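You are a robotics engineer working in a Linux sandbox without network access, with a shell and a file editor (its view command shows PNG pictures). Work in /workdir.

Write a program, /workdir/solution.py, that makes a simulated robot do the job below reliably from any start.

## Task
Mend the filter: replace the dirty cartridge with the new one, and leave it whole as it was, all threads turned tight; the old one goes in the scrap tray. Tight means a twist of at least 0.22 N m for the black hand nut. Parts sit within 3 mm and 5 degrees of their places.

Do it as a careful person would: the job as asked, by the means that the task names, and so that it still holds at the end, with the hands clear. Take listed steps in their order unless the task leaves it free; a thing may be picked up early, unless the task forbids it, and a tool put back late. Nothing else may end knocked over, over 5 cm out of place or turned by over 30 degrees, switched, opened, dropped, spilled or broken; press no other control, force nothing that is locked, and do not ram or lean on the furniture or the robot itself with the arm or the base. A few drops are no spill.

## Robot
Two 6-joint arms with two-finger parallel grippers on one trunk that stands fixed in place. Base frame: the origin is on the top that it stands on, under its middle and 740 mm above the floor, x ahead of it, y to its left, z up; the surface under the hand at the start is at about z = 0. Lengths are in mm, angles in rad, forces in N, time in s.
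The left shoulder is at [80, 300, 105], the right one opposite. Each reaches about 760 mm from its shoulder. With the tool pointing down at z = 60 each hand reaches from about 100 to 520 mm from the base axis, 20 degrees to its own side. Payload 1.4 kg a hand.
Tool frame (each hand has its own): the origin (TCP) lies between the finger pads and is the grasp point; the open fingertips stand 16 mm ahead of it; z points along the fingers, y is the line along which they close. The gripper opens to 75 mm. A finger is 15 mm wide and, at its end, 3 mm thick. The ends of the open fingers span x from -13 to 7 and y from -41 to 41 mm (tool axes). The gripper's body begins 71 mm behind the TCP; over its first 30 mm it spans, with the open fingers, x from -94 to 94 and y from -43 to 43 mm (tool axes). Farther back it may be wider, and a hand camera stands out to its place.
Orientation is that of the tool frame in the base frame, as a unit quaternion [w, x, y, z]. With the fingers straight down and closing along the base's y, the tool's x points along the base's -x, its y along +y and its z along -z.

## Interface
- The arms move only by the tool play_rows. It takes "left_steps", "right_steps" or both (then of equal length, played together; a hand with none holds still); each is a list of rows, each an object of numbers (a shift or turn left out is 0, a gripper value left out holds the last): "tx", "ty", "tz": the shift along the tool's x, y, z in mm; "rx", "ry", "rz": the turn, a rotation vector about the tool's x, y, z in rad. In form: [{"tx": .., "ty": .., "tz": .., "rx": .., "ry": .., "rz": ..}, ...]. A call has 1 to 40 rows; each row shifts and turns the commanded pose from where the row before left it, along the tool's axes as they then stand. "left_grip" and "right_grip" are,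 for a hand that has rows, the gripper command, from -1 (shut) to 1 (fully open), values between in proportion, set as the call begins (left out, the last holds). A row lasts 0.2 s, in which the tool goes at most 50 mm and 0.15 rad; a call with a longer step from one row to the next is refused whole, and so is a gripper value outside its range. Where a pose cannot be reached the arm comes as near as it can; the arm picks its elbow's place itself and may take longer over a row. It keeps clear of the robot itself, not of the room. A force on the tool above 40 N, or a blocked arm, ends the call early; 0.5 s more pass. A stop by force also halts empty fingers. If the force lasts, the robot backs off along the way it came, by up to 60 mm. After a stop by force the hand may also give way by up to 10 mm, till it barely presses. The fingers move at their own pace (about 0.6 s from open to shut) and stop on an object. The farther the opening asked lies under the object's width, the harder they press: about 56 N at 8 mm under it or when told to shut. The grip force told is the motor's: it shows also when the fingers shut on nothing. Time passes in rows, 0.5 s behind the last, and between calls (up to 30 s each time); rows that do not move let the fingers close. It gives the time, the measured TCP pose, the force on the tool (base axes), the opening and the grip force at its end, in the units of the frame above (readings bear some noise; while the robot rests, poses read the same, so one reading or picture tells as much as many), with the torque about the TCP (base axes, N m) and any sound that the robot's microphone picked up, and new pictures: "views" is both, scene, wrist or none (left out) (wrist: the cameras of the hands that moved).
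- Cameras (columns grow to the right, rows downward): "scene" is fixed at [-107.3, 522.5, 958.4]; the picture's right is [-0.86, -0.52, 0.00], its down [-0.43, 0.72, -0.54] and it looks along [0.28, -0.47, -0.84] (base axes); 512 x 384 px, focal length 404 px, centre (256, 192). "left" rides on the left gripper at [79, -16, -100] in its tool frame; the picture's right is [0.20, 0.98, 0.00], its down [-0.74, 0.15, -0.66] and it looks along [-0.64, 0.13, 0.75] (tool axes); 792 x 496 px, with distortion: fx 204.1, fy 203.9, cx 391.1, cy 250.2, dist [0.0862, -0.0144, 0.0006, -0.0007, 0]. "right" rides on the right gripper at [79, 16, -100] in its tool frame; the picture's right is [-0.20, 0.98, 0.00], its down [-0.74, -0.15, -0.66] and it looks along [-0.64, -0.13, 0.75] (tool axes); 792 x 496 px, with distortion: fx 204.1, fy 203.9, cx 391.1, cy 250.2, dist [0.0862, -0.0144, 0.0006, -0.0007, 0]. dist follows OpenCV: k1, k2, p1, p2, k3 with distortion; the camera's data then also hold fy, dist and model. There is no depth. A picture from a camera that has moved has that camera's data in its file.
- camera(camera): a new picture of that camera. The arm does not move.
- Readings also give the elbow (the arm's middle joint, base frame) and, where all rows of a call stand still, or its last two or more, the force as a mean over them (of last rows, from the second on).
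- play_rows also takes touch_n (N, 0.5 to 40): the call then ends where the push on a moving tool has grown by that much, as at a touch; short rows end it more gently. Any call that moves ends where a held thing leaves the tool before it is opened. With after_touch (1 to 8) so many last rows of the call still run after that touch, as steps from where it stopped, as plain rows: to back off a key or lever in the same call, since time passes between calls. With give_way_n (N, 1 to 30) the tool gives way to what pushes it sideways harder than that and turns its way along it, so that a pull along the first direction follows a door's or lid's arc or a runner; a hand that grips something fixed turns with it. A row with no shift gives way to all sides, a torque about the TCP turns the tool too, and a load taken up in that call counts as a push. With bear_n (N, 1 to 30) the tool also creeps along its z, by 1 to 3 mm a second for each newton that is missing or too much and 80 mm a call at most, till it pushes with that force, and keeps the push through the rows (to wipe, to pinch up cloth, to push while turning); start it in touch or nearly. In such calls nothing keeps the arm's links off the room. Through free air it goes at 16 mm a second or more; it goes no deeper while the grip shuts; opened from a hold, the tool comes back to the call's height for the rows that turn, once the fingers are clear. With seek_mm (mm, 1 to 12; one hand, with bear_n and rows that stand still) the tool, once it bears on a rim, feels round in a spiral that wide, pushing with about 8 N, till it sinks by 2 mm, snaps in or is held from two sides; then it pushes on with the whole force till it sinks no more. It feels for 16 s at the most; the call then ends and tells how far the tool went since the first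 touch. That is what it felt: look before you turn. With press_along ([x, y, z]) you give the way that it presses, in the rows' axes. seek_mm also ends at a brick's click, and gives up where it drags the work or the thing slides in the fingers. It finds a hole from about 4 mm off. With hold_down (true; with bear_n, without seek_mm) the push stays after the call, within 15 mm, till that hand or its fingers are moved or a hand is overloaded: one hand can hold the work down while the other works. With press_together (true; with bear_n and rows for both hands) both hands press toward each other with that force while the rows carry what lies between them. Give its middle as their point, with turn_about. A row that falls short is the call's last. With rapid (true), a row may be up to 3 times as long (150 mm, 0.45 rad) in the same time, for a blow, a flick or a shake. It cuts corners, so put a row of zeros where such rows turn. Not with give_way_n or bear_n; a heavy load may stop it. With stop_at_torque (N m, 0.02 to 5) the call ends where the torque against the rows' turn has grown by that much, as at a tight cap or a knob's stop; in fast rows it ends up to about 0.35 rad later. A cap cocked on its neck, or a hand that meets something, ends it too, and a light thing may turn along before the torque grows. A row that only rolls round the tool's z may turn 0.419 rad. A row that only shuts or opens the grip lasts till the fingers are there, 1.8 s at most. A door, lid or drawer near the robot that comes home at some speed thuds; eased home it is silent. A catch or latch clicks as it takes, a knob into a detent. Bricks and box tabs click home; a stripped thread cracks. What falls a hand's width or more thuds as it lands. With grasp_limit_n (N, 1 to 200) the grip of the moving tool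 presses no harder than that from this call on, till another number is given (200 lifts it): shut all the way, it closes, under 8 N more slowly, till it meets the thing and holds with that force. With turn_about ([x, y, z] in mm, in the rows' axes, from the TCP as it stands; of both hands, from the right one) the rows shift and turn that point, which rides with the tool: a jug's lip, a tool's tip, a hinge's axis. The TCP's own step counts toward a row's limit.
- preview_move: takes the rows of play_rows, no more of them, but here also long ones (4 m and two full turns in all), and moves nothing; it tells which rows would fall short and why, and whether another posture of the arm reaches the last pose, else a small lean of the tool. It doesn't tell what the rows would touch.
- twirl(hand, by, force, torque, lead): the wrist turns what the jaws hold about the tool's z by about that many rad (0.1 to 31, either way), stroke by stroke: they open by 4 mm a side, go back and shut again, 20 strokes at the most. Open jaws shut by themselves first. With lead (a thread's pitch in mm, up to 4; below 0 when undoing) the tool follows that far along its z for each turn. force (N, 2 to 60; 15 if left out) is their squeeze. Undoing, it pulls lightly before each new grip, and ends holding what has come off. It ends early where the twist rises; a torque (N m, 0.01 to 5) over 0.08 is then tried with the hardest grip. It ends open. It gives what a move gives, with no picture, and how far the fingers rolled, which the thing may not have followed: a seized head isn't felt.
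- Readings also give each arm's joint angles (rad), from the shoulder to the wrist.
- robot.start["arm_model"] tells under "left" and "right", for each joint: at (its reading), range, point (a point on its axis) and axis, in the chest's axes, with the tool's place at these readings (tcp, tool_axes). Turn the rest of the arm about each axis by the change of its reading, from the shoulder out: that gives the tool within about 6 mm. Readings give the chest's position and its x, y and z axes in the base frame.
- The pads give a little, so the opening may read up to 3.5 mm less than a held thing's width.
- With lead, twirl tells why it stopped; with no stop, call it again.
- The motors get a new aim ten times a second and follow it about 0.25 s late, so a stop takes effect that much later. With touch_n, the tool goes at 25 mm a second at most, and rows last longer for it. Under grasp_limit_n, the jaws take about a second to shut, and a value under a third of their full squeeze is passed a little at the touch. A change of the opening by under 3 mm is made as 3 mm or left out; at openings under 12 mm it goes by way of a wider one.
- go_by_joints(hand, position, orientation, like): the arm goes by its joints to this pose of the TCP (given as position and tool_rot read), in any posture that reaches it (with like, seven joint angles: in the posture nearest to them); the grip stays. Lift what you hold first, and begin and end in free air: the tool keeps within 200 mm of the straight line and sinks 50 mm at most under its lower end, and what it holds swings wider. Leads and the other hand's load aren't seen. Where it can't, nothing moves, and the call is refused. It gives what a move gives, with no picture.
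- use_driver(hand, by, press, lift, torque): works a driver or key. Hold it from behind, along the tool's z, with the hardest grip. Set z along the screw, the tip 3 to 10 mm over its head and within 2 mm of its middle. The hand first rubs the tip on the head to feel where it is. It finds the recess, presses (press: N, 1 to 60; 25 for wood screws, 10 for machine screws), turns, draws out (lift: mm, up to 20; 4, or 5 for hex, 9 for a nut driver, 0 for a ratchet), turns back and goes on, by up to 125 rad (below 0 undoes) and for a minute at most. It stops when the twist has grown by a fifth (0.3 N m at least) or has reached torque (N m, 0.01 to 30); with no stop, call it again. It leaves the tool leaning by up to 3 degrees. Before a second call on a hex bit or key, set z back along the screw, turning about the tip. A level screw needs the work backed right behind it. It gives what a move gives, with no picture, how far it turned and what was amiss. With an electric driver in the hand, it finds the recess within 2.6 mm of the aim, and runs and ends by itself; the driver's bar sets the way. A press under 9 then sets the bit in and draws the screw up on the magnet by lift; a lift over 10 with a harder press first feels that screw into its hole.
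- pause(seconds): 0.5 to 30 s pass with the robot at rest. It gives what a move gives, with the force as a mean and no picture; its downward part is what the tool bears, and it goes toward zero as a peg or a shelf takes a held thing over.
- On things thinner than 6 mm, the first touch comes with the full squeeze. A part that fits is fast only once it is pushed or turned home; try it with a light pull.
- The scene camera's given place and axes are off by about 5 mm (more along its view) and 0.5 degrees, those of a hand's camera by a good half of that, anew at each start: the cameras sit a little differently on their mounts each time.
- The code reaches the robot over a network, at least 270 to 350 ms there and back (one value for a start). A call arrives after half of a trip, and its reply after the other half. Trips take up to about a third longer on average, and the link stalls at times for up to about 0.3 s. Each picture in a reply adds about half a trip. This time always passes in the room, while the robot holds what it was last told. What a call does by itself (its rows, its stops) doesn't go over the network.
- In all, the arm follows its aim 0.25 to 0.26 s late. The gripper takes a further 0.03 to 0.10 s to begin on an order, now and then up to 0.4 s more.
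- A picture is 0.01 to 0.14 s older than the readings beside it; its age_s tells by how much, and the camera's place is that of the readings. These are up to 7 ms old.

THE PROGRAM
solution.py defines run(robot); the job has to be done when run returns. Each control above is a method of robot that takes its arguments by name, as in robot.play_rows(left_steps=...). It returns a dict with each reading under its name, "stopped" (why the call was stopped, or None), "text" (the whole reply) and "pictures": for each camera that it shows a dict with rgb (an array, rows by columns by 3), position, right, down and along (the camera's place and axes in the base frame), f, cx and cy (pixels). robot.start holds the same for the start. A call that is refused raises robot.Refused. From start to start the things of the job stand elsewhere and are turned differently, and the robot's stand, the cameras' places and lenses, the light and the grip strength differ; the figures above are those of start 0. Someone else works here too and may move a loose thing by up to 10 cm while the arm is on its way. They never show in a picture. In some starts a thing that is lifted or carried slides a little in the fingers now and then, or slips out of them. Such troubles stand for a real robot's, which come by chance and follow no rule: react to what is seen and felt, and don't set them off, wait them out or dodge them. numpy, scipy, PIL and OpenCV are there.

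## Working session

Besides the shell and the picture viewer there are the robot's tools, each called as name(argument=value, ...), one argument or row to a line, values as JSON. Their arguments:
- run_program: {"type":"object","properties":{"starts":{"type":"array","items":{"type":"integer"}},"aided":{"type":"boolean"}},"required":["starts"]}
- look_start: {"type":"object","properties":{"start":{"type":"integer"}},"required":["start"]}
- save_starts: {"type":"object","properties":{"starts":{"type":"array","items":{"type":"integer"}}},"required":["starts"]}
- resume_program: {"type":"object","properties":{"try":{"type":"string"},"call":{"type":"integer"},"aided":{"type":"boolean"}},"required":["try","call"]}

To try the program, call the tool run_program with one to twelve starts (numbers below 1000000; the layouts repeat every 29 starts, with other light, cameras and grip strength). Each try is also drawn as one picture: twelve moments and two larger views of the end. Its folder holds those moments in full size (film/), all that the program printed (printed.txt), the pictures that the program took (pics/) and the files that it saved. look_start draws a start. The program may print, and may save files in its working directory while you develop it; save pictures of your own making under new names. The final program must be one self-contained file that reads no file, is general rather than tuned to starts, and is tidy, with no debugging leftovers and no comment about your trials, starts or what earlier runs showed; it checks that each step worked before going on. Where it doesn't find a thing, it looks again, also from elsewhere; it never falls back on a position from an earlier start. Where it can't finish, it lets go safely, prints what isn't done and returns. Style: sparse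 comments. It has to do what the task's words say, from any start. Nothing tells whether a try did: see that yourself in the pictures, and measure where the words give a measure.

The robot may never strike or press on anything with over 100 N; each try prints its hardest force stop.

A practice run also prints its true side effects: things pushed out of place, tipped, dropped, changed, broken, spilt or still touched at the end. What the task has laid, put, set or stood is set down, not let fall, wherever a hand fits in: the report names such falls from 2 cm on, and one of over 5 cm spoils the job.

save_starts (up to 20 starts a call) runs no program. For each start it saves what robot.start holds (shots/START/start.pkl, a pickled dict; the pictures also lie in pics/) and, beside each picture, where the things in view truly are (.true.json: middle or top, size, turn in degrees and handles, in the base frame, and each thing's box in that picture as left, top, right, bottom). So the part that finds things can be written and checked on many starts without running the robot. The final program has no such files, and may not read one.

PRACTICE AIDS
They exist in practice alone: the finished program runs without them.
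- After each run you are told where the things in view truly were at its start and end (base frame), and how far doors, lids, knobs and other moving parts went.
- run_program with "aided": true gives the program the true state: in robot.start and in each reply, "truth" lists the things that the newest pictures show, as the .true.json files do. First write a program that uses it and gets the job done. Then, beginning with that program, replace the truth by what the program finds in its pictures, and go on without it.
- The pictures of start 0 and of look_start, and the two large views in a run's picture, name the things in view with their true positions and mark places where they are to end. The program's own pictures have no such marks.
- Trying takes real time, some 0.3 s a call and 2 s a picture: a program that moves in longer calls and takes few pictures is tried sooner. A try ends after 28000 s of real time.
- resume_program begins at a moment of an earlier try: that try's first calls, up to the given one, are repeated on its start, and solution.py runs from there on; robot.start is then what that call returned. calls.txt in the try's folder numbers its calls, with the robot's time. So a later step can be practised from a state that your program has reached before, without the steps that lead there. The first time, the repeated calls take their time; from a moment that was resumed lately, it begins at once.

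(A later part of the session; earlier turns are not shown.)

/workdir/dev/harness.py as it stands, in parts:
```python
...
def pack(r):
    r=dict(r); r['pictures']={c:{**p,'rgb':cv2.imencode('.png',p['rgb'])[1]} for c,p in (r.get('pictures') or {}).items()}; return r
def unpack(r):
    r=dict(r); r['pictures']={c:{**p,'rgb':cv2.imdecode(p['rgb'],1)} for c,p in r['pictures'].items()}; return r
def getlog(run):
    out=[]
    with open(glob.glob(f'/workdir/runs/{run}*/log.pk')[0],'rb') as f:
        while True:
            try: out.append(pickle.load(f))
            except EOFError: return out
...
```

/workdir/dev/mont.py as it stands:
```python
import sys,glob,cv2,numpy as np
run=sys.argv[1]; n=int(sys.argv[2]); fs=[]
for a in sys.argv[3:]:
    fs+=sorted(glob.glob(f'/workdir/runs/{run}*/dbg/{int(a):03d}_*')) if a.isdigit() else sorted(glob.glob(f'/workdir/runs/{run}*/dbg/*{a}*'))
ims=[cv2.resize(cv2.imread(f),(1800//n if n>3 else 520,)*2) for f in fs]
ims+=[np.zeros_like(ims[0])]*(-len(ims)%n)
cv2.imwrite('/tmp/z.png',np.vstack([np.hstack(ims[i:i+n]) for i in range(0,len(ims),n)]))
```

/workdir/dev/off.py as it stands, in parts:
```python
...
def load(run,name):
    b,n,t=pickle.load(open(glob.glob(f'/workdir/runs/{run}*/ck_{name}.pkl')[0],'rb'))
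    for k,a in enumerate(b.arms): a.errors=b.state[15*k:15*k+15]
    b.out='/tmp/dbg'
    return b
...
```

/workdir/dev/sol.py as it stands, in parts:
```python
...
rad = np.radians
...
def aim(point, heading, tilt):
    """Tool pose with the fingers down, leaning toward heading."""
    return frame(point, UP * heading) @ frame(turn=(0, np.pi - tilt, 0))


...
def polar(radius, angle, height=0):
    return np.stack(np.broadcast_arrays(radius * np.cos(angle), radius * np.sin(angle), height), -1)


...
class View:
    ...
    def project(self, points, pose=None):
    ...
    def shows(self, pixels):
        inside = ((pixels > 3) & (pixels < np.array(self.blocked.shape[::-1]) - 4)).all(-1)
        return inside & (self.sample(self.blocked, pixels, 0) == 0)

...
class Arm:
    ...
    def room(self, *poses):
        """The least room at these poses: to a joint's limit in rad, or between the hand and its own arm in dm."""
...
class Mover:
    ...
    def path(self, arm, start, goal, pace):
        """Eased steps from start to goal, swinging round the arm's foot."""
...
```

```bash
cd /workdir && sed -n 128,156p runs/016_start15/printed.txt | cut -c1-200; sed -n 339,396p runs/016_start15/printed.txt | cut -c1-200; python dev/mont.py 016_start15 4 117 120 125 288 291 293 351 374
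```

```text
110 t316 l 2 {'grasp_limit_n': 30, 'grip': -1.0} p [129.2  52.4 171.9] h-1.00 F [ 1.  -3.2  2.1] M [ 0.25  0.19 -0.01] w 35.1 27.5 
111 t321 l 20  p [124.9  51.7 173.4] h1.01 F [  2.6   3.  -11.3] M [-0.24  0.08 -0.08] w 34.7 27.5 
112 t323 l 2 {'grip': 0.25} p [125.1  51.8 174.2] h1.02 F [ 0.8  0.3 -1.5] M [-0.02 -0.07 -0.05] w 47.2 0.1 
113 t327 l 16  p [129.6  52.7 170.9] h-0.99 F [-1.8  2.8 -2.3] M [ 0.01 -0.04  0.06] w 47.2 0.0 
114 t329 l 2 {'grasp_limit_n': 30, 'grip': -1.0} p [129.5  52.3 171.4] h-1.00 F [ 1.5 -1.6  1.2] M [0.03 0.   0.02] w 34.7 26.7 
115 t334 l 20  p [125.2  52.2 176.3] h1.01 F [ 0.7  2.2 -3. ] M [ 0.02 -0.04  0.03] w 34.7 26.4 
116 t335 l 4  p [125.   51.9 196.2] h1.01 F [-0.2  1.  -2.2] M [-0.06  0.    0.  ] w 34.7 26.4 
hold 0.41 0.52 [ 4.76 -1.49 -8.88  0.04  0.13  0.  ]
117   see nut n 29 match 0.68 med 0.22 surprise 1 at [134.7  50.  166.5] tilt [ 9.3 -3. ] truth [127.0, 55.0, 184.0] 175.0 0 
118 t339 l 6  p [112.4  54.6 194.1] h1.06 F [-0.4 -2.4  3.1] M [ 0.08  0.01 -0.03] w 34.7 25.8 
119 t340 l 2  p [112.5  53.9 193.6] h1.05 F [ 0.9 -0.9  0.9] M [ 0.03  0.05 -0.03] w 34.7 25.9 
120 t341 l 1  p [113.3  53.6 195.4] h1.05 F [ 0.  -0.5 -1. ] M [0.01 0.06 0.02] w 34.7 26.3 
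spot [364. 238.   0.] 251.35401114026848 45.0
hold 0.53 0.59 [-6.25  0.74  7.66 -0.07 -0.23 -0.  ]
121   see nut n 29 match 0.66 med 0.31 surprise 0 at [129.3  49.8 167. ] tilt [-0.8  0.3] truth [117.0, 56.0, 183.0] 170.0 10 
122 t345 l 10 {'touch_n': 8} p [157.2  66.8 196.6] h1.06 F [ 0.4  1.9 -2.2] M [ 0.   -0.04  0.  ] w 34.7 26.3 
123 t353 l 36  p [346.4 241.3  89.7] h-0.00 F [-0.6 -0.4  1.5] M [0.   0.04 0.01] w 34.7 26.1 
124 t356 l 7 {'touch_n': 10} p [348.1 240.   58.6] h0.01 F [ 0.  -0.1  1.3] M [ 0.01  0.09 -0.04] w 34.7 26.6 
hold 0.54 0.66 [-12.26   2.53  10.24  -0.05  -0.15  -0.  ]
125   see nut n 37 match 1.00 med 0.08 surprise 0 at [351.7 238.9  40. ] tilt [-9.9  1.6] truth [354.0, 241.0, 51.0] 39.0 10 
126 t360 l 8 {'touch_n': 10} p [365.4 238.5  39.5] h0.00 F [-2.5 -0.2 -0.6] M [ 0.03 -0.02  0.02] w 34.7 26.1 
127 t362 l 10 {'touch_n': 5} p [362.6 239.7  16.2] h0.00 F [-0.8 -0.5  1.4] M [0.05 0.02 0.01] w 34.7 26.1 stopped in row 10 (left hand): the force on the tool changed by as much as was asked; the com
128 t364 l 2  p [363.2 239.2  15.9] h0.00 F [-1.4  0.5 -0.6] M [-0.03 -0.04  0.  ] w 34.7 26.0 
129 t365 l 2 {'touch_n': 5} p [363.2 238.6  16.2] h-0.00 F [-0.5 -0.3  1.5] M [ 0.02  0.05 -0.01] w 34.7 26.0 stopped in row 2 (left hand): the force on the tool changed by as much as was asked; the c
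130 t366 l 2  p [363.2 238.6  16.2] h-0.00 F [-0.4  0.2  0.5] M [-0.02  0.04  0.01] w 34.7 26.5 
131 t368 l 2 {'grip': 1.0} p [363.2 238.7  16.2] h-0.00 F [ 0.3 -0.4  0. ] M [-0.03  0.02  0.04] w 74.5 0.0 
132 t370 l 5  p [363.6 238.9  59.6] h0.00 F [-0.7  0.1 -2.4] M [ 0.   -0.01  0.  ] w 74.5 0.0 
133   see nut n 55 match 0.98 med 0.19 surprise 2 at [363.7 238.7  -1.9] tilt [ 0.1 -0. ] truth [368.0, 241.0, 9.0] 0.0 0 
==== STEP take off the housing call 133
==== STEP tighten the nut call 276
take nut left [364. 239.  -2.] tilt 22.0 turn 0.0 merit 41 spout 50
277 t696 l 19 {'grip': 1.0} p [358.6 239.7 199.4] h-0.00 F [-2.1  0.3 -1.3] M [-0.02  0.01 -0.03] w 74.9 0.0 
278   see nut n 32 match 1.00 med 0.27 surprise 0 at [364.2 240.2  -1. ] tilt [ 0. -0.] truth [368.0, 241.0, 9.0] 0.0 0 
279 t700 l 8  p [360.1 241.6  60.8] h0.00 F [ 0.1 -0.5  1.9] M [0.04 0.03 0.06] w 74.9 0.2 
280   see nut n 54 match 0.96 med 0.22 surprise 3 at [363.2 238.5  -2.5] tilt [ 0.1 -0. ] truth [368.0, 241.0, 9.0] 0.0 0 
281 t704 l 9 {'touch_n': 10} p [361.  239.1  20.3] h0.00 F [-0.2  0.6  0.9] M [0.04 0.   0.01] w 74.9 0.1 
282 t706 l 2  p [360.3 239.3  17.8] h-0.00 F [0.9 1.  1.7] M [0.02 0.03 0.01] w 74.9 0.0 
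283   see nut n 65 match 0.98 med 0.22 surprise 5 at [361.9 237.3  -3. ] tilt [ 0.2 -0.1] truth [368.0, 241.0, 9.0] 0.0 0 
284 t708 l 2  p [357.9 238.1  16.1] h0.00 F [3.4 0.4 0.2] M [ 0.01  0.05 -0.02] w 74.9 0.0 
285 t710 l 2  p [358. 238.  16.] h0.00 F [-0.8  0.7 -1.3] M [-0.02 -0.01 -0.03] w 74.9 0.0 
286 t711 l 2  p [360.5 236.8  18.5] h0.01 F [-2.3  1.3 -1.5] M [ 0.02  0.01 -0.06] w 74.9 0.0 
287 t714 l 2 {'grasp_limit_n': 30, 'grip': -1.0} p [360.4 237.   18.3] h0.01 F [0.2 1.1 0.9] M [-0.02  0.01 -0.03] w 34.3 27.7 
288 t715 l 4  p [360.6 236.9  36.7] h0.01 F [ 0.6  0.  -1.1] M [ 0.   -0.02  0.  ] w 34.3 27.9 
hold 0.73 0.73 [ 2.56 -0.51 -1.09  0.    0.    0.  ]
289   see nut n 37 match 1.00 med 0.05 surprise 0 at [363.2 236.2  15.9] tilt [ 0.2 -0.5] truth [368.0, 239.0, 27.0] 18.0 0 
290 t725 l 39  p [168.1  65.2 190.2] h1.01 F [ 0.8  0.7 -0.8] M [0.01 0.01 0.01] w 34.3 27.7 
hold 0.58 0.58 [-3.12  1.    1.91  0.    0.06 -0.  ]
291   see nut n 37 match 1.00 med 0.07 surprise 0 at [170.6  64.2 168.9] tilt [-0.  -0.1] truth [172.0, 68.0, 177.0] 168.0 0 
292 t730 l 10 {'touch_n': 8} p [126.9  51.2 188.1] h1.01 F [-0.3  1.2 -0.8] M [-0.01 -0.02 -0.04] w 34.3 27.4 
hold 0.38 0.56 [-1.79  0.69 -2.82  0.03  0.2  -0.  ]
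293   see nut n 30 match 0.71 med 0.28 surprise 11 at [135.5  49.7 158.4] tilt [10.3 -4.3] truth [131.0, 55.0, 174.0] 165.0 1 
293   see filter n 163 match 0.89 med 0.38 surprise 3 at [127.6  49.4   0.6] tilt [ 0.2 -0. ] truth [129.0, 54.0, 87.0] 30.0 0 
294 t734 l 7  p [112.9  53.  195.8] h1.04 F [ 0.8  0.4 -1.8] M [ 0.02  0.03 -0.05] w 34.3 27.9 
295 t735 l 2  p [113.5  53.7 196.4] h1.04 F [ 1.1 -0.3 -0.8] M [ 0.01  0.01 -0.04] w 34.3 28.2 
hold 0.52 0.59 [-5.96  0.03  6.66 -0.06 -0.19  0.  ]
296   see nut n 29 match 0.68 med 0.23 surprise 1 at [129.8  48.2 167.6] tilt [-0.8  1.4] truth [119.0, 56.0, 182.0] 169.0 11 
296   see filter n 153 match 0.92 med 0.39 surprise 11 at [127.9  48.3   1.3] tilt [0.1 0.1] truth [129.0, 54.0, 87.0] 30.0 0 
297 t738 l 2  p [113.6  51.9 199.4] h1.05 F [ 1.   2.  -2.6] M [ 0.   -0.03 -0.04] w 34.3 27.2 
298 t739 l 2  p [111.5  52.2 198.4] h1.06 F [ 0.9  1.2 -1.7] M [ 0.   -0.03  0.  ] w 34.3 28.3 
299 t740 l 3 {'touch_n': 8} p [111.4  53.2 187.6] h1.06 F [ 0.1 -2.2  3. ] M [ 0.05 -0.01 -0.02] w 34.3 27.9 
hold 0.51 0.56 [-3.58 -0.44  7.93 -0.08 -0.38  0.  ]
300   see nut n 27 match 0.67 med 0.12 surprise 0 at [128.2  48.9 158.1] tilt [-0.5 -0.3] truth [117.0, 56.0, 173.0] 161.0 10 
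300   see filter n 157 match 0.93 med 0.33 surprise 7 at [127.5  48.4   1.1] tilt [0.1 0.1] truth [129.0, 54.0, 87.0] 30.0 0 
301 t743 l 2  p [111.5  53.2 187.3] h1.06 F [-1.6 -1.9  0.9] M [ 0.02 -0.01  0.02] w 34.3 27.6 
302 t744 l 2  p [110.1  53.1 187.2] h1.06 F [ 0.2  0.6 -1.1] M [-0.01 -0.02  0.02] w 34.3 27.8 
303 t747 l 8 {'touch_n': 4} p [110.9  52.8 181.5] h1.06 F [-1.5 -0.9  2. ] M [ 0.02  0.   -0.02] w 34.3 28.3 
304 t752 l 21  p [139.1  61.9 179.5] h-1.05 F [-1.6  1.2 -3. ] M [ 0.   -0.02  0.02] w 34.3 27.8 
305 t753 l 3  p [138.9  62.1 183.3] h-1.06 F [-1.7  1.8 -2.5] M [-0.01 -0.02  0.03] w 34.3 27.8 
thread 149.56946649032008 3.8144793849367886
306 t754 l 1  p [139.4  61.4 186. ] h-1.05 F [-1.8  1.1 -2.1] M [-0.01 -0.02  0.04] w 34.3 27.8 
307 t763 l 40 {'touch_n': 8} p [125.5  58.1 185.5] h-0.17 F [-0.5  1.2 -1.8] M [-0.01  0.01 -0.06] w 34.3 28.2 
308 t772 l 40 {'touch_n': 8} p [110.6  52.3 186.8] h0.92 F [ 1.2  1.9 -1.7] M [-0.01  0.02 -0.04] w 34.3 28.2 
309 t775 l 10 {'touch_n': 8} p [109.3  51.9 186. ] h1.05 F [ 0.7  1.1 -1.3] M [ 0.   -0.02 -0.04] w 34.3 28.3 
hold 0.52 0.55 [-8.09  0.47 10.65 -0.08 -0.37  0.  ]
310   see nut n 29 match 0.68 med 0.23 surprise 0 at [124.8  47.  156.8] tilt [1.1 1.2] truth [114.0, 54.0, 172.0] 160.0 9 
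310   see filter n 156 match 0.95 med 0.28 surprise 5 at [128.4  49.1   0.9] tilt [0.1 0.1] truth [129.0, 54.0, 87.0] 30.0 0 
311 t778 l 2  p [111.7  53.4 187.3] h1.05 F [ 0.8  2.8 -2.8] M [-0.06  0.03 -0.03] w 34.3 27.7 
hold 0.52 0.56 [-3.33 -0.22  7.97 -0.06 -0.38 -0.  ]
312   see nut n 29 match 0.61 med 0.27 surprise 0 at [127.4  50.  158.5] tilt [-0.1 -1.8] truth [118.0, 56.0, 174.0] 162.0 9 
312   see filter n 153 match 0.91 med 0.32 surprise 3 at [127.8  48.8   0.7] tilt [0. 0.] truth [129.0, 54.0, 87.0] 30.0 0 
313 t780 l 2  p [114.   53.9 187.1] h1.06 F [-1.1 -1.3  1. ] M [ 0.03 -0.04  0.04] w 34.3 27.9 
314 t782 l 2  p [113.   53.2 186.9] h1.05 F [-0.2 -1.2  1.2] M [0.01 0.   0.  ] w 34.3 27.7 
315 t784 l 9 {'touch_n': 4} p [112.6  52.9 178.9] h1.05 F [-0.1 -2.2  1.1] M [ 0.07 -0.06 -0.01] w 34.3 27.7 
316 t790 l 21  p [137.5  60.3 178.9] h-1.05 F [-1.9  1.9 -3.4] M [-0.01  0.03  0.03] w 34.3 27.9 
317 t791 l 3  p [137.3  60.7 182.5] h-1.05 F [-1.4  2.  -1.4] M [-0.02  0.01  0.05] w 34.3 27.7 
thread 149.80211051928546 3.6041340021101576
318 t792 l 1  p [137.9  60.1 185.9] h-1.05 F [-2.7  1.4 -3. ] M [-0.04 -0.03  0.  ] w 34.3 27.3 
```

View /tmp/z.png

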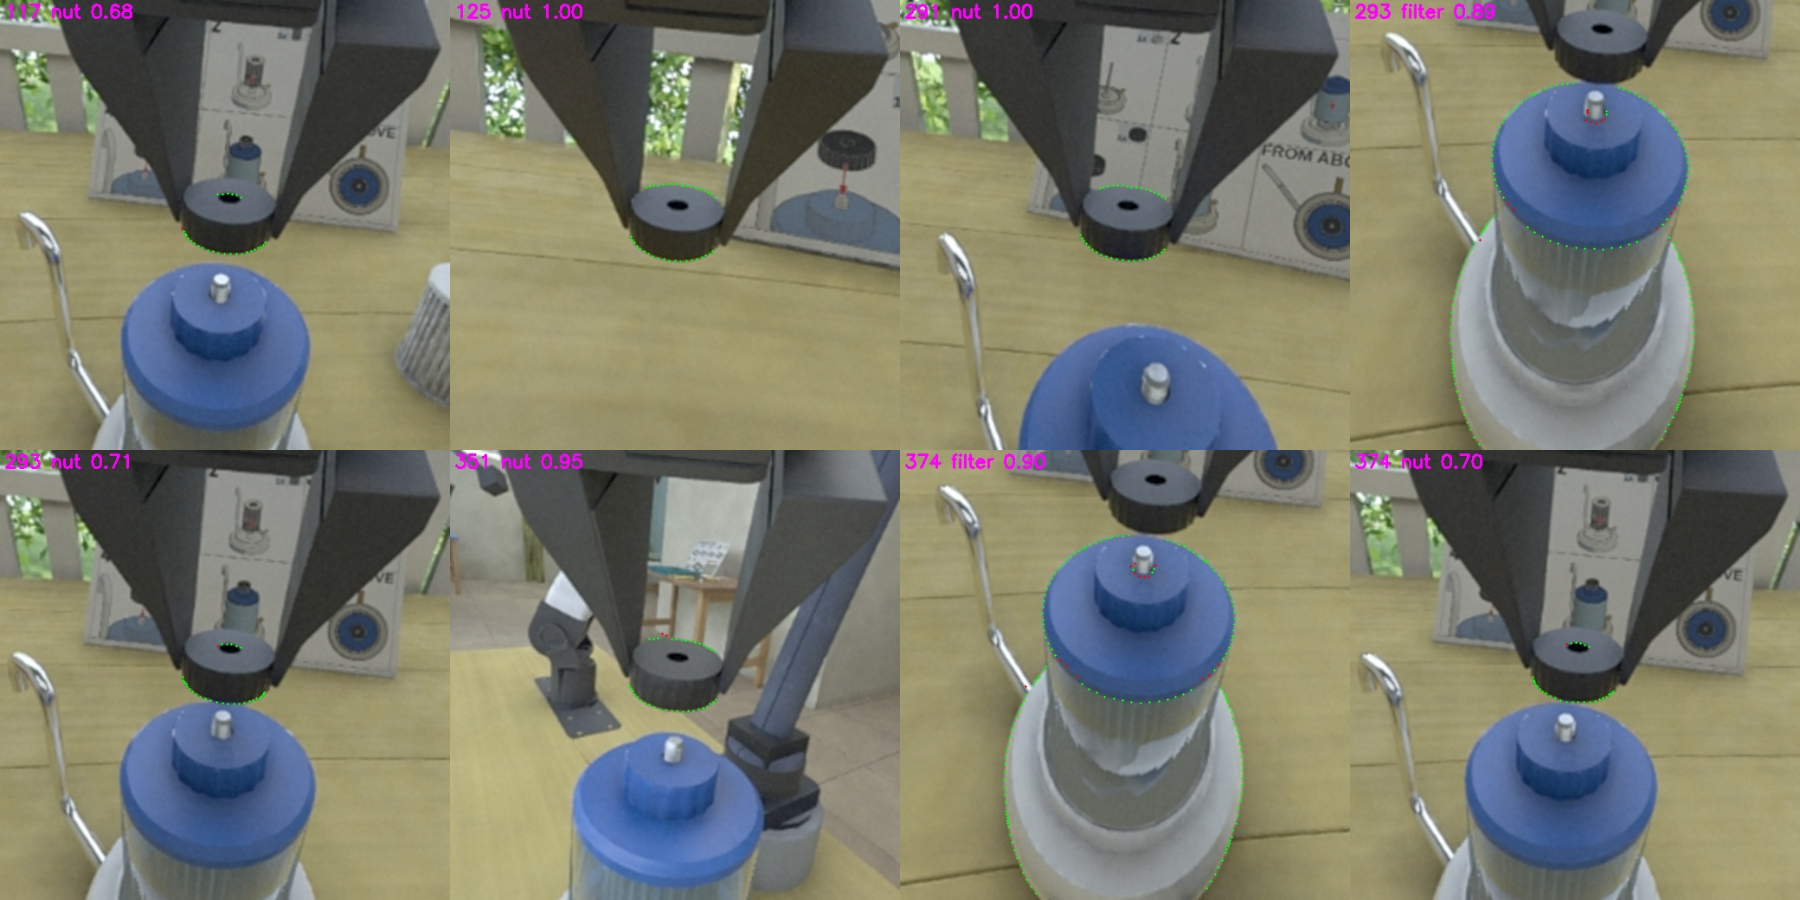

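```bash
cd /workdir && sed -n 263,300p runs/016_start24/printed.txt | cut -c1-200; sed -n 208,220p runs/016_start6/printed.txt | cut -c1-200; sed -n 345,358p runs/016_start19/printed.txt | cut -c1-200; cat > dev/pics.py <<'E'
import sys,cv2,numpy as np
from harness import *
n=int(sys.argv[1]); ims=[]
for a in sys.argv[2:]:
    run,ks=a.split(':'); L=getlog(run+'/'*0)
    for k in ks.split(','):
        for c,p in unpack(L[int(k)][2])['pictures'].items():
            im=np.ascontiguousarray(p['rgb'][::-1,::-1]); im=cv2.resize(im,(1800//max(n,2),1800//max(n,2)*496//792),interpolation=cv2.INTER_CUBIC)
            cv2.putText(im,run[4:]+' '+k,(5,20),0,.7,(255,0,255),2); ims.append(im)
ims+=[np.zeros_like(ims[0])]*(-len(ims)%n)
cv2.imwrite('/tmp/z.png',np.vstack([np.hstack(ims[i:i+n]) for i in range(0,len(ims),n)])[...,::-1])
E
sed -i "s|glob.glob(f'/workdir/runs/{run}\*/log.pk')\[0\]|sorted(glob.glob(f'/workdir/runs/{run}*/log.pk'),key=len)[0]|" dev/harness.py; grep -n log.pk dev/harness.py; cd dev; python pics.py 2 016_start6:207,209 016_start24:232,260
```

```text
==== STEP put the housing back call 217
take housing right [ 219. -505.   -0.] tilt 35.0 turn 0.0 merit 39 spout 2
218 t562 r 30 {'grip': 1.0} p [ 215.3 -501.5  200.3] h0.00 F [ 0.7  0.7 -0.4] M [-0.01 -0.02  0.02] w 74.5 0.0 
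219   see housing n 99 match 0.98 med 0.19 surprise 3 at [ 219.4 -507.     0.4] tilt [0.3 0.1] truth [221.0, -503.0, 57.0] 0.0 0 
220 t565 r 3  p [ 216.5 -501.8  159.6] h0.00 F [ 0.  -1.2  0.9] M [0.08 0.03 0.04] w 74.5 0.1 
221   see housing n 117 match 1.00 med 0.22 surprise 4 at [ 220.4 -506.2    0.4] tilt [0.3 0.3] truth [221.0, -503.0, 57.0] 0.0 0 
222 t569 r 8 {'touch_n': 10} p [ 217.1 -502.2  122.5] h0.00 F [ 0.  -2.2  2. ] M [0.04 0.03 0.04] w 74.5 0.0 
223 t570 r 2  p [ 217.1 -502.   120. ] h0.00 F [ 0.7 -2.1  2.1] M [0.05 0.   0.07] w 74.5 0.1 
224   see housing n 135 match 0.99 med 0.19 surprise 5 at [ 220.3 -506.     0.3] tilt [0.4 0.2] truth [221.0, -503.0, 57.0] 0.0 0 
225 t574 r 2 {'grasp_limit_n': 45, 'grip': -1.0} p [ 216.3 -502.4  119.8] h-0.00 F [-0.5  2.8  1.4] M [-0.03  0.03 -0.04] w 41.3 42.9 
226 t575 r 5  p [ 216.4 -500.5  137.2] h-0.00 F [-2.1  1.5 -3.7] M [-0.03 -0.02  0.02] w 41.3 42.3 
hold 0.82 0.82 [ 0.  0.  0. -0.  0.  0.]
227   see housing n 114 match 0.98 med 0.15 surprise 0 at [ 217.8 -504.9   17.7] tilt [ 1. -0.] truth [218.0, -502.0, 74.0] 17.0 1 
228 t586 r 40  p [219.8 -73.  283.3] h0.01 F [ 1.1 -0.6  0.2] M [-0.04  0.03  0.04] w 41.3 42.9 
229 t587 r 2  p [219.7 -73.1 282.8] h0.01 F [1.1 0.6 0.1] M [-0.05  0.02  0.01] w 41.3 42.4 
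hold 0.84 0.83 [ 0.59  1.19 -0.04  0.01 -0.01 -0.  ]
230   see housing n 114 match 0.98 med 0.15 surprise 0 at [222.4 -70.8 163.1] tilt [0.4 1.9] truth [213.0, -70.0, 220.0] 161.0 2 
231 t593 r 15 {'touch_n': 8} p [160.6 -35.6 285.8] h0.01 F [0.9 1.2 1.6] M [-0.04  0.01 -0.06] w 41.3 42.4 
hold 0.85 0.85 [ 0.64  0.95  0.    0.01 -0.01  0.  ]
232   see housing n 113 match 1.00 med 0.13 surprise 0 at [163.4 -29.4 166.2] tilt [-0.4  0.4] truth [153.0, -32.0, 222.0] 164.0 1 
232   see filter n 1 match 0.00 med 0.00 surprise 0 at [160.  -30.6   0. ] tilt [0. 0.] truth [153.0, -32.0, 222.0] 164.0 1 FAIL
232   see filter n 1 match 0.00 med 0.00 surprise 0 at [160.  -30.6   0. ] tilt [0. 0.] truth [153.0, -32.0, 222.0] 164.0 1 FAIL
search filter 0.47 [202.  87.   0.]
232   see filter n 1 match 0.00 med 0.00 surprise 0 at [202.2  86.8   0. ] tilt [0. 0.] truth [153.0, -32.0, 222.0] 164.0 1 FAIL
Setback with the housing: it is not seen over the filter
233 t596 r 1  p [160.9 -35.2 287.6] h0.01 F [-0.5 -1.6 -4.9] M [ 0.01 -0.01 -0.03] w 41.3 42.6 
hold 0.85 0.84 [ 0.9   0.74  0.02  0.01 -0.01  0.  ]
234   see housing n 113 match 1.00 med 0.12 surprise 0 at [164.4 -28.3 168.3] tilt [-0.5  0.1] truth [153.0, -31.0, 224.0] 166.0 1 
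235 t599 r 1 {'touch_n': 8} p [159.4 -34.9 287.4] h0.01 F [-0.3 -1.7 -4.5] M [ 0.02  0.   -0.03] w 41.3 42.4 
hold 0.86 0.85 [ 0.91  0.7  -0.    0.01 -0.01  0.  ]
236   see housing n 113 match 1.00 med 0.13 surprise 0 at [161.9 -28.4 168.1] tilt [-0.1  0.3] truth [151.0, -31.0, 224.0] 166.0 1 
236   see filter n 1 match 0.00 med 0.00 surprise 0 at [160.  -30.6   0. ] tilt [0. 0.] truth [151.0, -31.0, 224.0] 166.0 1 FAIL
236   see filter n 1 match 0.00 med 0.00 surprise 0 at [160.  -30.6   0. ] tilt [0. 0.] truth [151.0, -31.0, 224.0] 166.0 1 FAIL
search filter 0.47 [160. -30.   0.]
236   see filter n 1 match 0.00 med 0.00 surprise 0 at [160.2 -30.2   0. ] tilt [0. 0.] truth [151.0, -31.0, 224.0] 166.0 1 FAIL
Setback with the housing: it is not seen over the filter
237 t602 r 1  p [159.5 -34.7 287.6] h0.01 F [ 0.1 -2.3 -4.2] M [ 0.02 -0.03 -0.04] w 41.3 42.2 
hold 0.86 0.85 [ 0.96  0.6  -0.    0.01 -0.01  0.  ]
175   see dirty cartridge n 114 match 0.92 med 0.08 surprise 0 at [194.4 -64.8  48. ] tilt [ 0.6 -1.1] truth [189.0, -63.0, 91.0] 46.0 1 
176 t444 l 2  p [193.1 -61.5 119.1] h0.26 F [-0.1 -0.3 -2.7] M [-0.01 -0.02  0.01] w 55.4 21.8 
177 t448 l 14  p [194.3 -62.7 240.5] h0.26 F [-1.2  2.8 -4.6] M [-0.01 -0.02  0.01] w 55.4 22.1 
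hold 0.86 0.86 [ 0.83 -0.79 -0.36 -0.01 -0.01  0.  ]
178   see dirty cartridge n 126 match 0.97 med 0.09 surprise 0 at [195.4 -66.2 168.9] tilt [-0.3  0.9] truth [187.0, -63.0, 213.0] 167.0 1 
179 t453 l 12 {'touch_n': 8} p [247.6 -40.6 240.7] h0.26 F [-0.1  2.1 -3.8] M [-0.05  0.01  0.03] w 55.4 21.5 
180 t462 l 40  p [200.6 398.3 237.1] h0.46 F [-1.5  1.6 -5. ] M [ 0.06 -0.04 -0.06] w 55.4 21.9 
181 t464 l 5  p [195.5 395.4 173.2] h0.50 F [ 1.3 -0.6  1.3] M [-0.01  0.04 -0.01] w 55.4 22.1 
hold 0.79 0.79 [ 0.57 -0.48 -0.17 -0.   -0.    0.  ]
182   see dirty cartridge n 122 match 0.88 med 0.08 surprise 0 at [195.2 396.  101.6] tilt [0.4 0.3] truth [194.0, 391.0, 147.0] 101.0 2 
183 t469 l 13  p [195.8 398.9 196.6] h0.00 F [0.1 0.3 1.1] M [-0.03  0.08  0.01] w 55.4 22.0 
Setback with the dirty cartridge: the tray is not seen
185 t472 l 6  p [197.7 399.5 240. ] h0.00 F [ 0.5 -1.6 -3.9] M [ 0.04 -0.04  0.03] w 55.4 21.9 
282 t713 l 4 {'touch_n': 4} p [179.9  49.2 173. ] h1.00 F [-2.1  3.4 -1.6] M [-0.08 -0.09  0.  ] w 35.0 26.2 stopped in row 3 (left hand): the force on the tool changed by as much as was asked; the co
283 t714 l 2  p [179.5  49.1 173.3] h1.01 F [ 1.  -1.5  0.7] M [ 0.06  0.07 -0.04] w 35.0 27.3 
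284 t720 l 21  p [188.6  52.4 171.5] h-1.02 F [-2.   3.1 -0.4] M [-0.03 -0.18  0.1 ] w 34.6 25.6 
285 t721 l 3  p [188.6  52.1 172.7] h-1.02 F [-0.8 -1.  -9.8] M [-0.08 -0.21  0.01] w 34.6 26.3 
thread 151.42886635584185 1.1944424147543486
286 t722 l 2  p [188.   52.3 172. ] h-1.02 F [ 0.7 -0.9  3.5] M [ 0.12 -0.01  0.  ] w 34.6 25.4 
287 t724 l 2 {'grip': 0.25} p [188.3  51.1 172.1] h-1.02 F [-0.7  1.1 -1.7] M [ 0.06  0.01 -0.03] w 46.9 0.0 
Setback with the nut: a move was refused: row 1 steps farther than a row can; nothing moved
289 t726 l 2 {'grip': 1.0} p [188.1  49.6 171.9] h-1.02 F [ 1.4 -1.8  0.7] M [ 0.03 -0.04 -0.02] w 74.9 0.1 
290 t727 l 4  p [189.6  49.6 197.3] h-1.02 F [-2.3  2.2 -3.4] M [-0.01 -0.06 -0.03] w 74.9 0.0 
take nut left [184.  47. 152.] tilt 26.0 turn 0.0 merit 39 spout 45
291 t732 l 14 {'grip': 1.0} p [180.5  50.4 200.5] h-0.00 F [ 2.1 -1.1  0.2] M [ 0.04  0.03 -0.03] w 74.9 0.0 
292   see filter n 168 match 0.94 med 0.27 surprise 1 at [184.1  46.4   0. ] tilt [0.1 0.2] truth [183.0, 49.0, 87.0] 30.0 0 
293 t735 l 6 {'touch_n': 10} p [182.4  50.1 175. ] h0.01 F [ 1.1 -2.9  2.5] M [ 0.02  0.03 -0.01] w 74.9 0.0 
9:    with open(sorted(glob.glob(f'/workdir/runs/{run}*/log.pk'),key=len)[0],'rb') as f:
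20:        s.f=open('log.pk','wb') if robot else None
```

View /tmp/z.png

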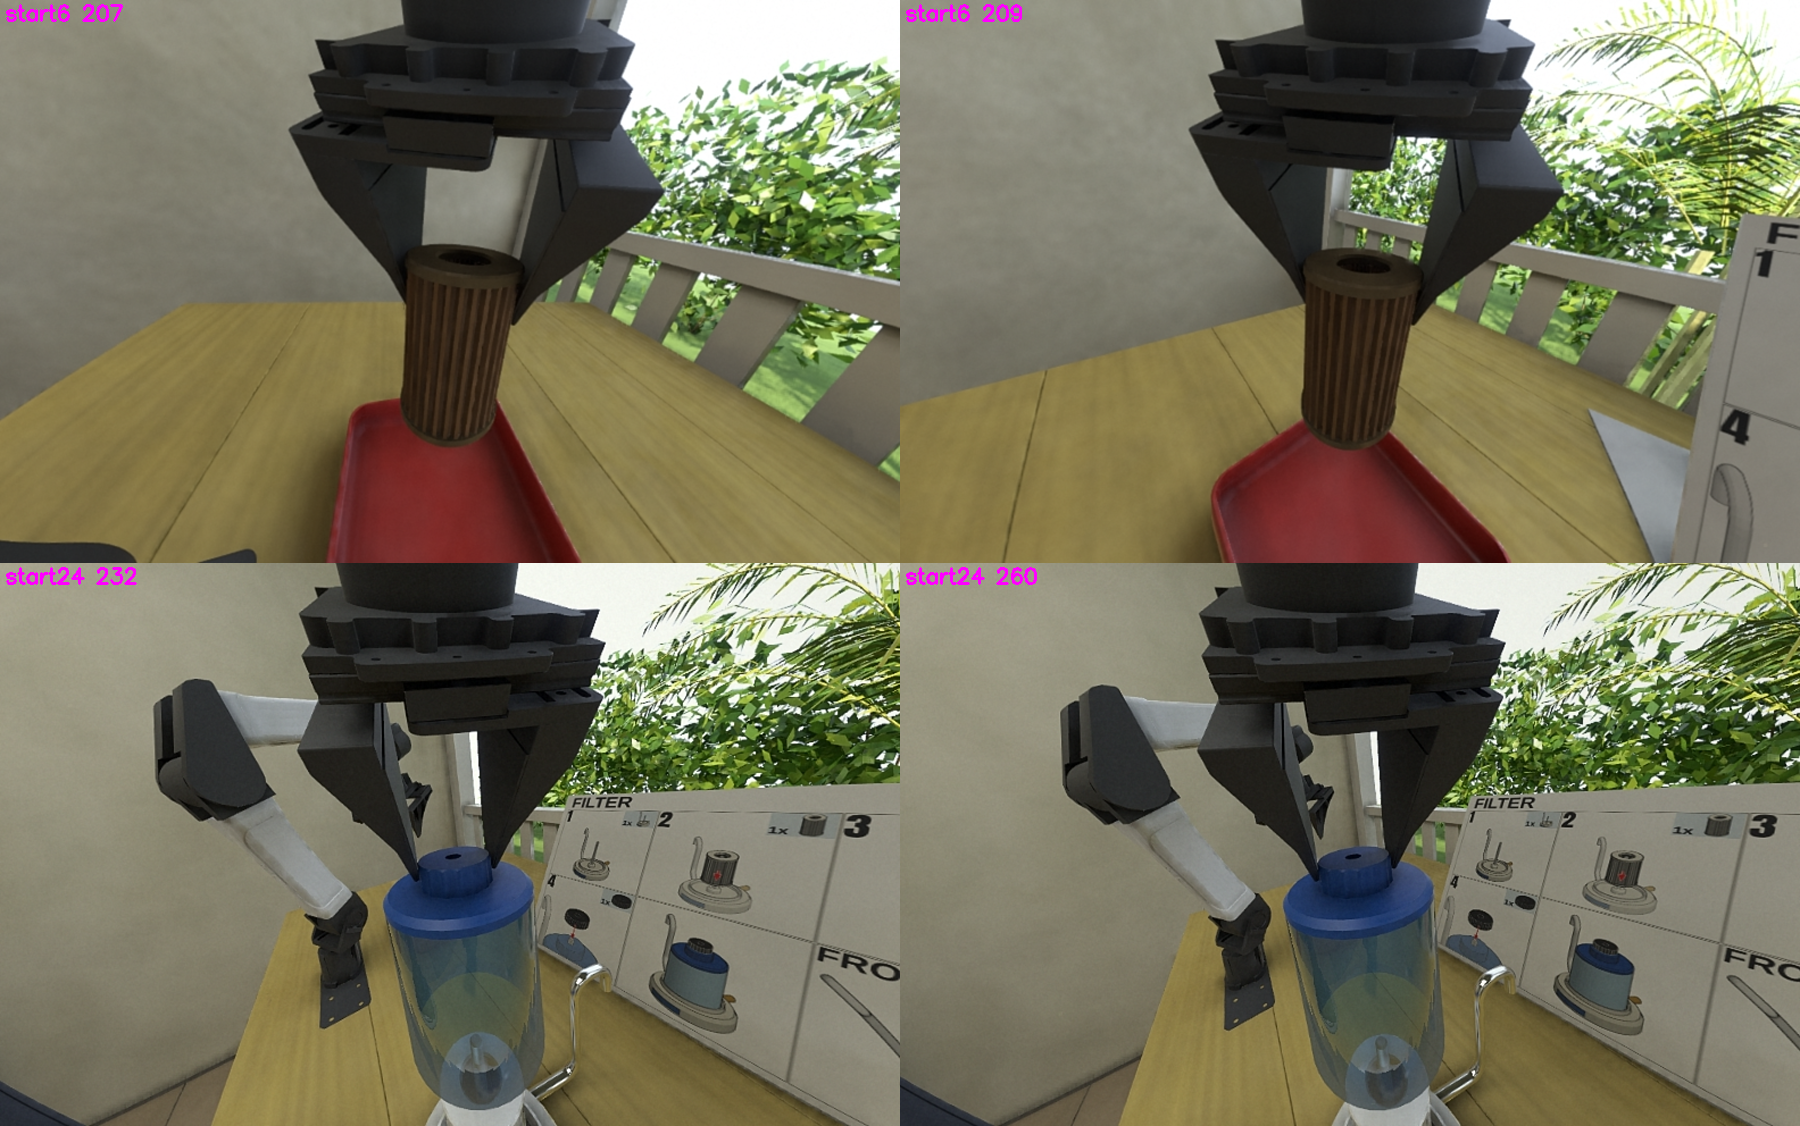

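```bash
cd /workdir/dev && cat > /tmp/reach.py <<'E'
import sys; sys.path.insert(0,'/workdir/dev')
from sol import *
import pickle
st=pickle.load(open('/workdir/shots/0/start.pkl','rb')); a=Arm(st,'left')
print(np.degrees(a.limits).round())
def best(pose):
    return a.room(pose)
for z in (35,110):
  for tilt in (-65,-55,-45,-35,-25,-15,0,25,35,45,55,65,75):
    print('z',z,'tilt %4d'%tilt,end=' ')
    for r in (150,200,250,300,350,400,450):
        print('r%d'%r,''.join('#' if (m:=best(aim(a.foot+polar(r,0,z),rad(t),rad(tilt))))>.03 else '.' for t in range(0,181,15)),end=' ')
    print()
E
python /tmp/reach.py
```

```text
[[-148.  173.]
 [ -88.  118.]
 [   2.  175.]
 [ -88.   88.]
 [   2.  178.]
 [-118.  118.]]
z 35 tilt  -65 r150 ....#####.#.. r200 .....#####... r250 ......####... r300 ......####... r350 ......###.... r400 .......##.... r450 .......##.... 
z 35 tilt  -55 r150 ..#######.#.. r200 ....#######.. r250 .....#####... r300 .....#####... r350 ......###.... r400 ......###.... r450 .......##.... 
z 35 tilt  -45 r150 #########.##. r200 ..#########.. r250 ....######... r300 .....#####... r350 .....####.... r400 ......###.... r450 ......###.... 
z 35 tilt  -35 r150 ############. r200 ##########... r250 ..########... r300 ....######... r350 .....####.... r400 .....####.... r450 ......###.... 
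z 35 tilt  -25 r150 ###########.. r200 ##########... r250 ##########... r300 #########.... r350 ...######.... r400 .....####.... r450 ......###.... 
z 35 tilt  -15 r150 ##########... r200 ##########... r250 #########.... r300 #########.... r350 #########.... r400 ...######.... r450 .....####.... 
z 35 tilt    0 r150 .########.... r200 #########.... r250 #########.... r300 #########.... r350 #########.... r400 #########.... r450 #########.... 
z 35 tilt   25 r150 ..#####...... r200 .#######..... r250 ########..... r300 ########..... r350 ########..... r400 ########..... r450 ########..... 
z 35 tilt   35 r150 ..#####...... r200 .######...... r250 #######...... r300 #######...... r350 #######...... r400 #######...... r450 #######...... 
z 35 tilt   45 r150 ..####....... r200 .#####....... r250 #######...... r300 #######...... r350 #######...... r400 #######...... r450 #######...... 
z 35 tilt   55 r150 ..###........ r200 .####........ r250 ######....... r300 ######....... r350 ######....... r400 #######...... r450 ######....... 
z 35 tilt   65 r150 ..#.......... r200 ..###........ r250 ..###........ r300 ######....... r350 ######....... r400 ######....... r450 ######....... 
z 35 tilt   75 r150 ............. r200 ...#......... r250 ...##........ r300 ..###........ r350 #####........ r400 ######....... r450 ######....... 
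z 110 tilt  -65 r150 .......#..#.. r200 .......####.. r250 .......###... r300 .......###... r350 .......##.... r400 .......##.... r450 .......##.... 
z 110 tilt  -55 r150 .......#..#.. r200 ......#####.. r250 ......####... r300 ......####... r350 .......##.... r400 .......##.... r450 .......##.... 
z 110 tilt  -45 r150 ......##..#.. r200 ......#####.. r250 ......####... r300 ......####... r350 ......###.... r400 .......##.... r450 .......##.... 
z 110 tilt  -35 r150 .....#######. r200 .....#####... r250 .....#####... r300 ......####... r350 ......###.... r400 ......###.... r450 .......##.... 
z 110 tilt  -25 r150 ...########.. r200 ...#######... r250 ....######... r300 .....####.... r350 .....####.... r400 ......###.... r450 .......##.... 
z 110 tilt  -15 r150 ##########... r200 ##########... r250 #########.... r300 ...######.... r350 .....####.... r400 ......###.... r450 .......##.... 
z 110 tilt    0 r150 #########.... r200 #########.... r250 #########.... r300 #########.... r350 #########.... r400 ..#######.... r450 ........#.... 
z 110 tilt   25 r150 .######...... r200 ########..... r250 ########..... r300 ########..... r350 ########..... r400 #######...... r450 ######....... 
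z 110 tilt   35 r150 ..####....... r200 #######...... r250 #######...... r300 #######...... r350 #######...... r400 #######...... r450 ######....... 
z 110 tilt   45 r150 ..###........ r200 .#####....... r250 #######...... r300 #######...... r350 #######...... r400 ######....... r450 ######....... 
z 110 tilt   55 r150 ..##......... r200 .####........ r250 ######....... r300 ######....... r350 ######....... r400 ######....... r450 ######....... 
z 110 tilt   65 r150 ..#.......... r200 .####........ r250 #####........ r300 ######....... r350 ######....... r400 ######....... r450 ######....... 
z 110 tilt   75 r150 ............. r200 .###......... r250 #####........ r300 #####........ r350 #####........ r400 #####........ r450 ######....... 
```

```bash
cd /workdir && sed -n 268,290p runs/016_start8/printed.txt | cut -c1-200; cd dev; python - <<'E'
from harness import *
from sol import *
L=getlog('016_start8'); ims=[]
for n in range(228,250):
    for c,p in unpack(L[n][2])['pictures'].items():
        v=View(p); u=v.project(np.array([356,-365,29.]))
        if v.shows(u[None])[0]:
            x,y=np.clip(u,(75,75),(717,421)).astype(int)
            im=cv2.resize(p['rgb'][y-75:y+75,x-75:x+75][::-1,::-1],None,fx=3,fy=3,interpolation=cv2.INTER_CUBIC); cv2.putText(im,str(n),(5,20),0,.7,(255,0,255),2); ims.append(im)
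ims=ims[:8]; ims+=[np.zeros_like(ims[0])]*(-len(ims)%4)
cv2.imwrite('/tmp/z.png',np.vstack([np.hstack(ims[i:i+4]) for i in range(0,len(ims),4)])[...,::-1])
print(L[232][2]['truth'])
E
```

```text
224 t559 r 2  p [ 272.  -343.8   69.8] h0.27 F [-0.7 -1.3 -0.2] M [ 0.01 -0.01  0.06] w 74.9 0.0 
225 t562 r 2 {'grasp_limit_n': 25, 'grip': -1.0} p [ 272.1 -343.7   69.5] h0.27 F [ 1.7 -0.6  0.4] M [ 0.03 -0.01  0.02] w 55.0 22.1 
226 t563 r 4  p [ 271.9 -343.5   88.3] h0.27 F [-0.3 -0.1 -3.5] M [ 0.04 -0.05  0.01] w 55.0 22.0 
hold 0.84 0.81 [-1.   -0.06  1.73 -0.   -0.   -0.  ]
227   see new cartridge n 151 match 0.85 med 0.32 surprise 0 at [ 276.5 -344.5   18. ] tilt [0.3 1. ] truth [277.0, -337.0, 64.0] 19.0 0 
228 t568 r 35  p [ 272.2 -343.7  188.6] h0.27 F [ 1.1  0.2 -0.5] M [0.02 0.01 0.01] w 39.4 0.0 stopped in row 6 (right hand): the held thing left the tool; the commanded pose is now the measured one
229 t569 r 2  p [ 272.2 -343.9  188.6] h0.26 F [-0.6  1.1 -0.3] M [-0.01 -0.01 -0.01] w 11.2 0.0 
Setback with the new cartridge: the new cartridge left the fingers
230 t571 r 2 {'grip': 1.0} p [ 272.2 -343.9  188.6] h0.26 F [-0.8  0.2 -1. ] M [ 0.   -0.02  0.01] w 74.6 0.0 
231 t572 r 2  p [ 273.5 -342.9  200.3] h0.26 F [-1.4 -1.  -3.5] M [-0.01 -0.01  0.02] w 74.6 0.0 
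232 t574 r 8  p [ 222.4 -368.4  199.2] h-0.00 F [-0.6 -1.2  0. ] M [0.   0.01 0.04] w 74.6 0.1 
search new cartridge 0.42 [ 366. -379.    0.]
234 t579 r 6  p [ 304.9 -405.9  199.8] h0.01 F [-1.2  0.6 -2.5] M [0.   0.06 0.01] w 74.6 0.1 
search new cartridge 0.39 [ 333. -368.    0.]
236 t585 r 15  p [ 225.8 -231.   199.6] h0.00 F [0.2 0.4 2.2] M [ 0.03 -0.01  0.03] w 74.6 0.0 
search new cartridge 0.31 [ 324. -359.    0.]
238 t589 r 6  p [ 304.6 -196.4  200. ] h-0.01 F [-1.8 -0.5 -1.9] M [-0.02  0.02 -0.07] w 74.6 0.1 
search new cartridge 0.35 [ 552. -166.    0.]
240 t596 r 22  p [ 144.1 -458.3  199.4] h-0.02 F [ 1.4 -0.4  1.1] M [-0.05  0.   -0.01] w 74.6 0.1 
search new cartridge 0.27 [ 254. -672.    0.]
242 t601 r 6  p [ 181.1 -536.7  199.1] h0.00 F [-0.8  2.2 -2. ] M [0.01 0.05 0.  ] w 74.6 0.0 
search new cartridge 0.31 [ 276. -723.    0.]
244 t610 r 30  p [ 141.7 -143.2  200.5] h0.01 F [0.8 0.4 0.3] M [0.03 0.   0.04] w 74.6 0.0 
[{'name': 'water filter base', 'centre': [209.0, 34.0, 76.0], 'size': [202.0, 163.0, 152.0], 'yaw': -18.0, 'tilt': 0, 'foot_top_z': [0.0, 152.0]}, {'name': 'cartridge', 'centre': [356.0, -365.0, 29.0], 'size': [57.0, 57.0, 90.0], 'yaw': 70.0, 'tilt': 90, 'foot_top_z': [-4.0, 61.0]}, {'name': 'clear filter housing', 'centre': [137.0, 553.0, 57.0], 'size': [84.0, 84.0, 114.0], 'yaw': 128.0, 'tilt': 0, 'foot_top_z': [0.0, 114.0]}, {'name': 'black hand nut', 'centre': [294.0, 203.0, 9.0], 'size': [36.0, 36.0, 17.0], 'yaw': -34.0, 'tilt': 0, 'foot_top_z': [0.0, 17.0]}, {'name': 'dirty cartridge', 'centre': [259.0, 411.0, 49.0], 'size': [57.0, 57.0, 90.0], 'yaw': 50.0, 'tilt': 0, 'foot_top_z': [4.0, 94.0]}, {'name': 'scrap', 'top': [255.0, 380.0, 4.0], 'size': [164.0, 134.0], 'yaw': -90.0}, {'name': 'scrap tray', 'centre': [255.0, 380.0, 15.0],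 'size': [170.0, 140.0, 30.0], 'yaw': -90.0, 'tilt': 0, 'foot_top_z': [0.0, 30.0]}]
```

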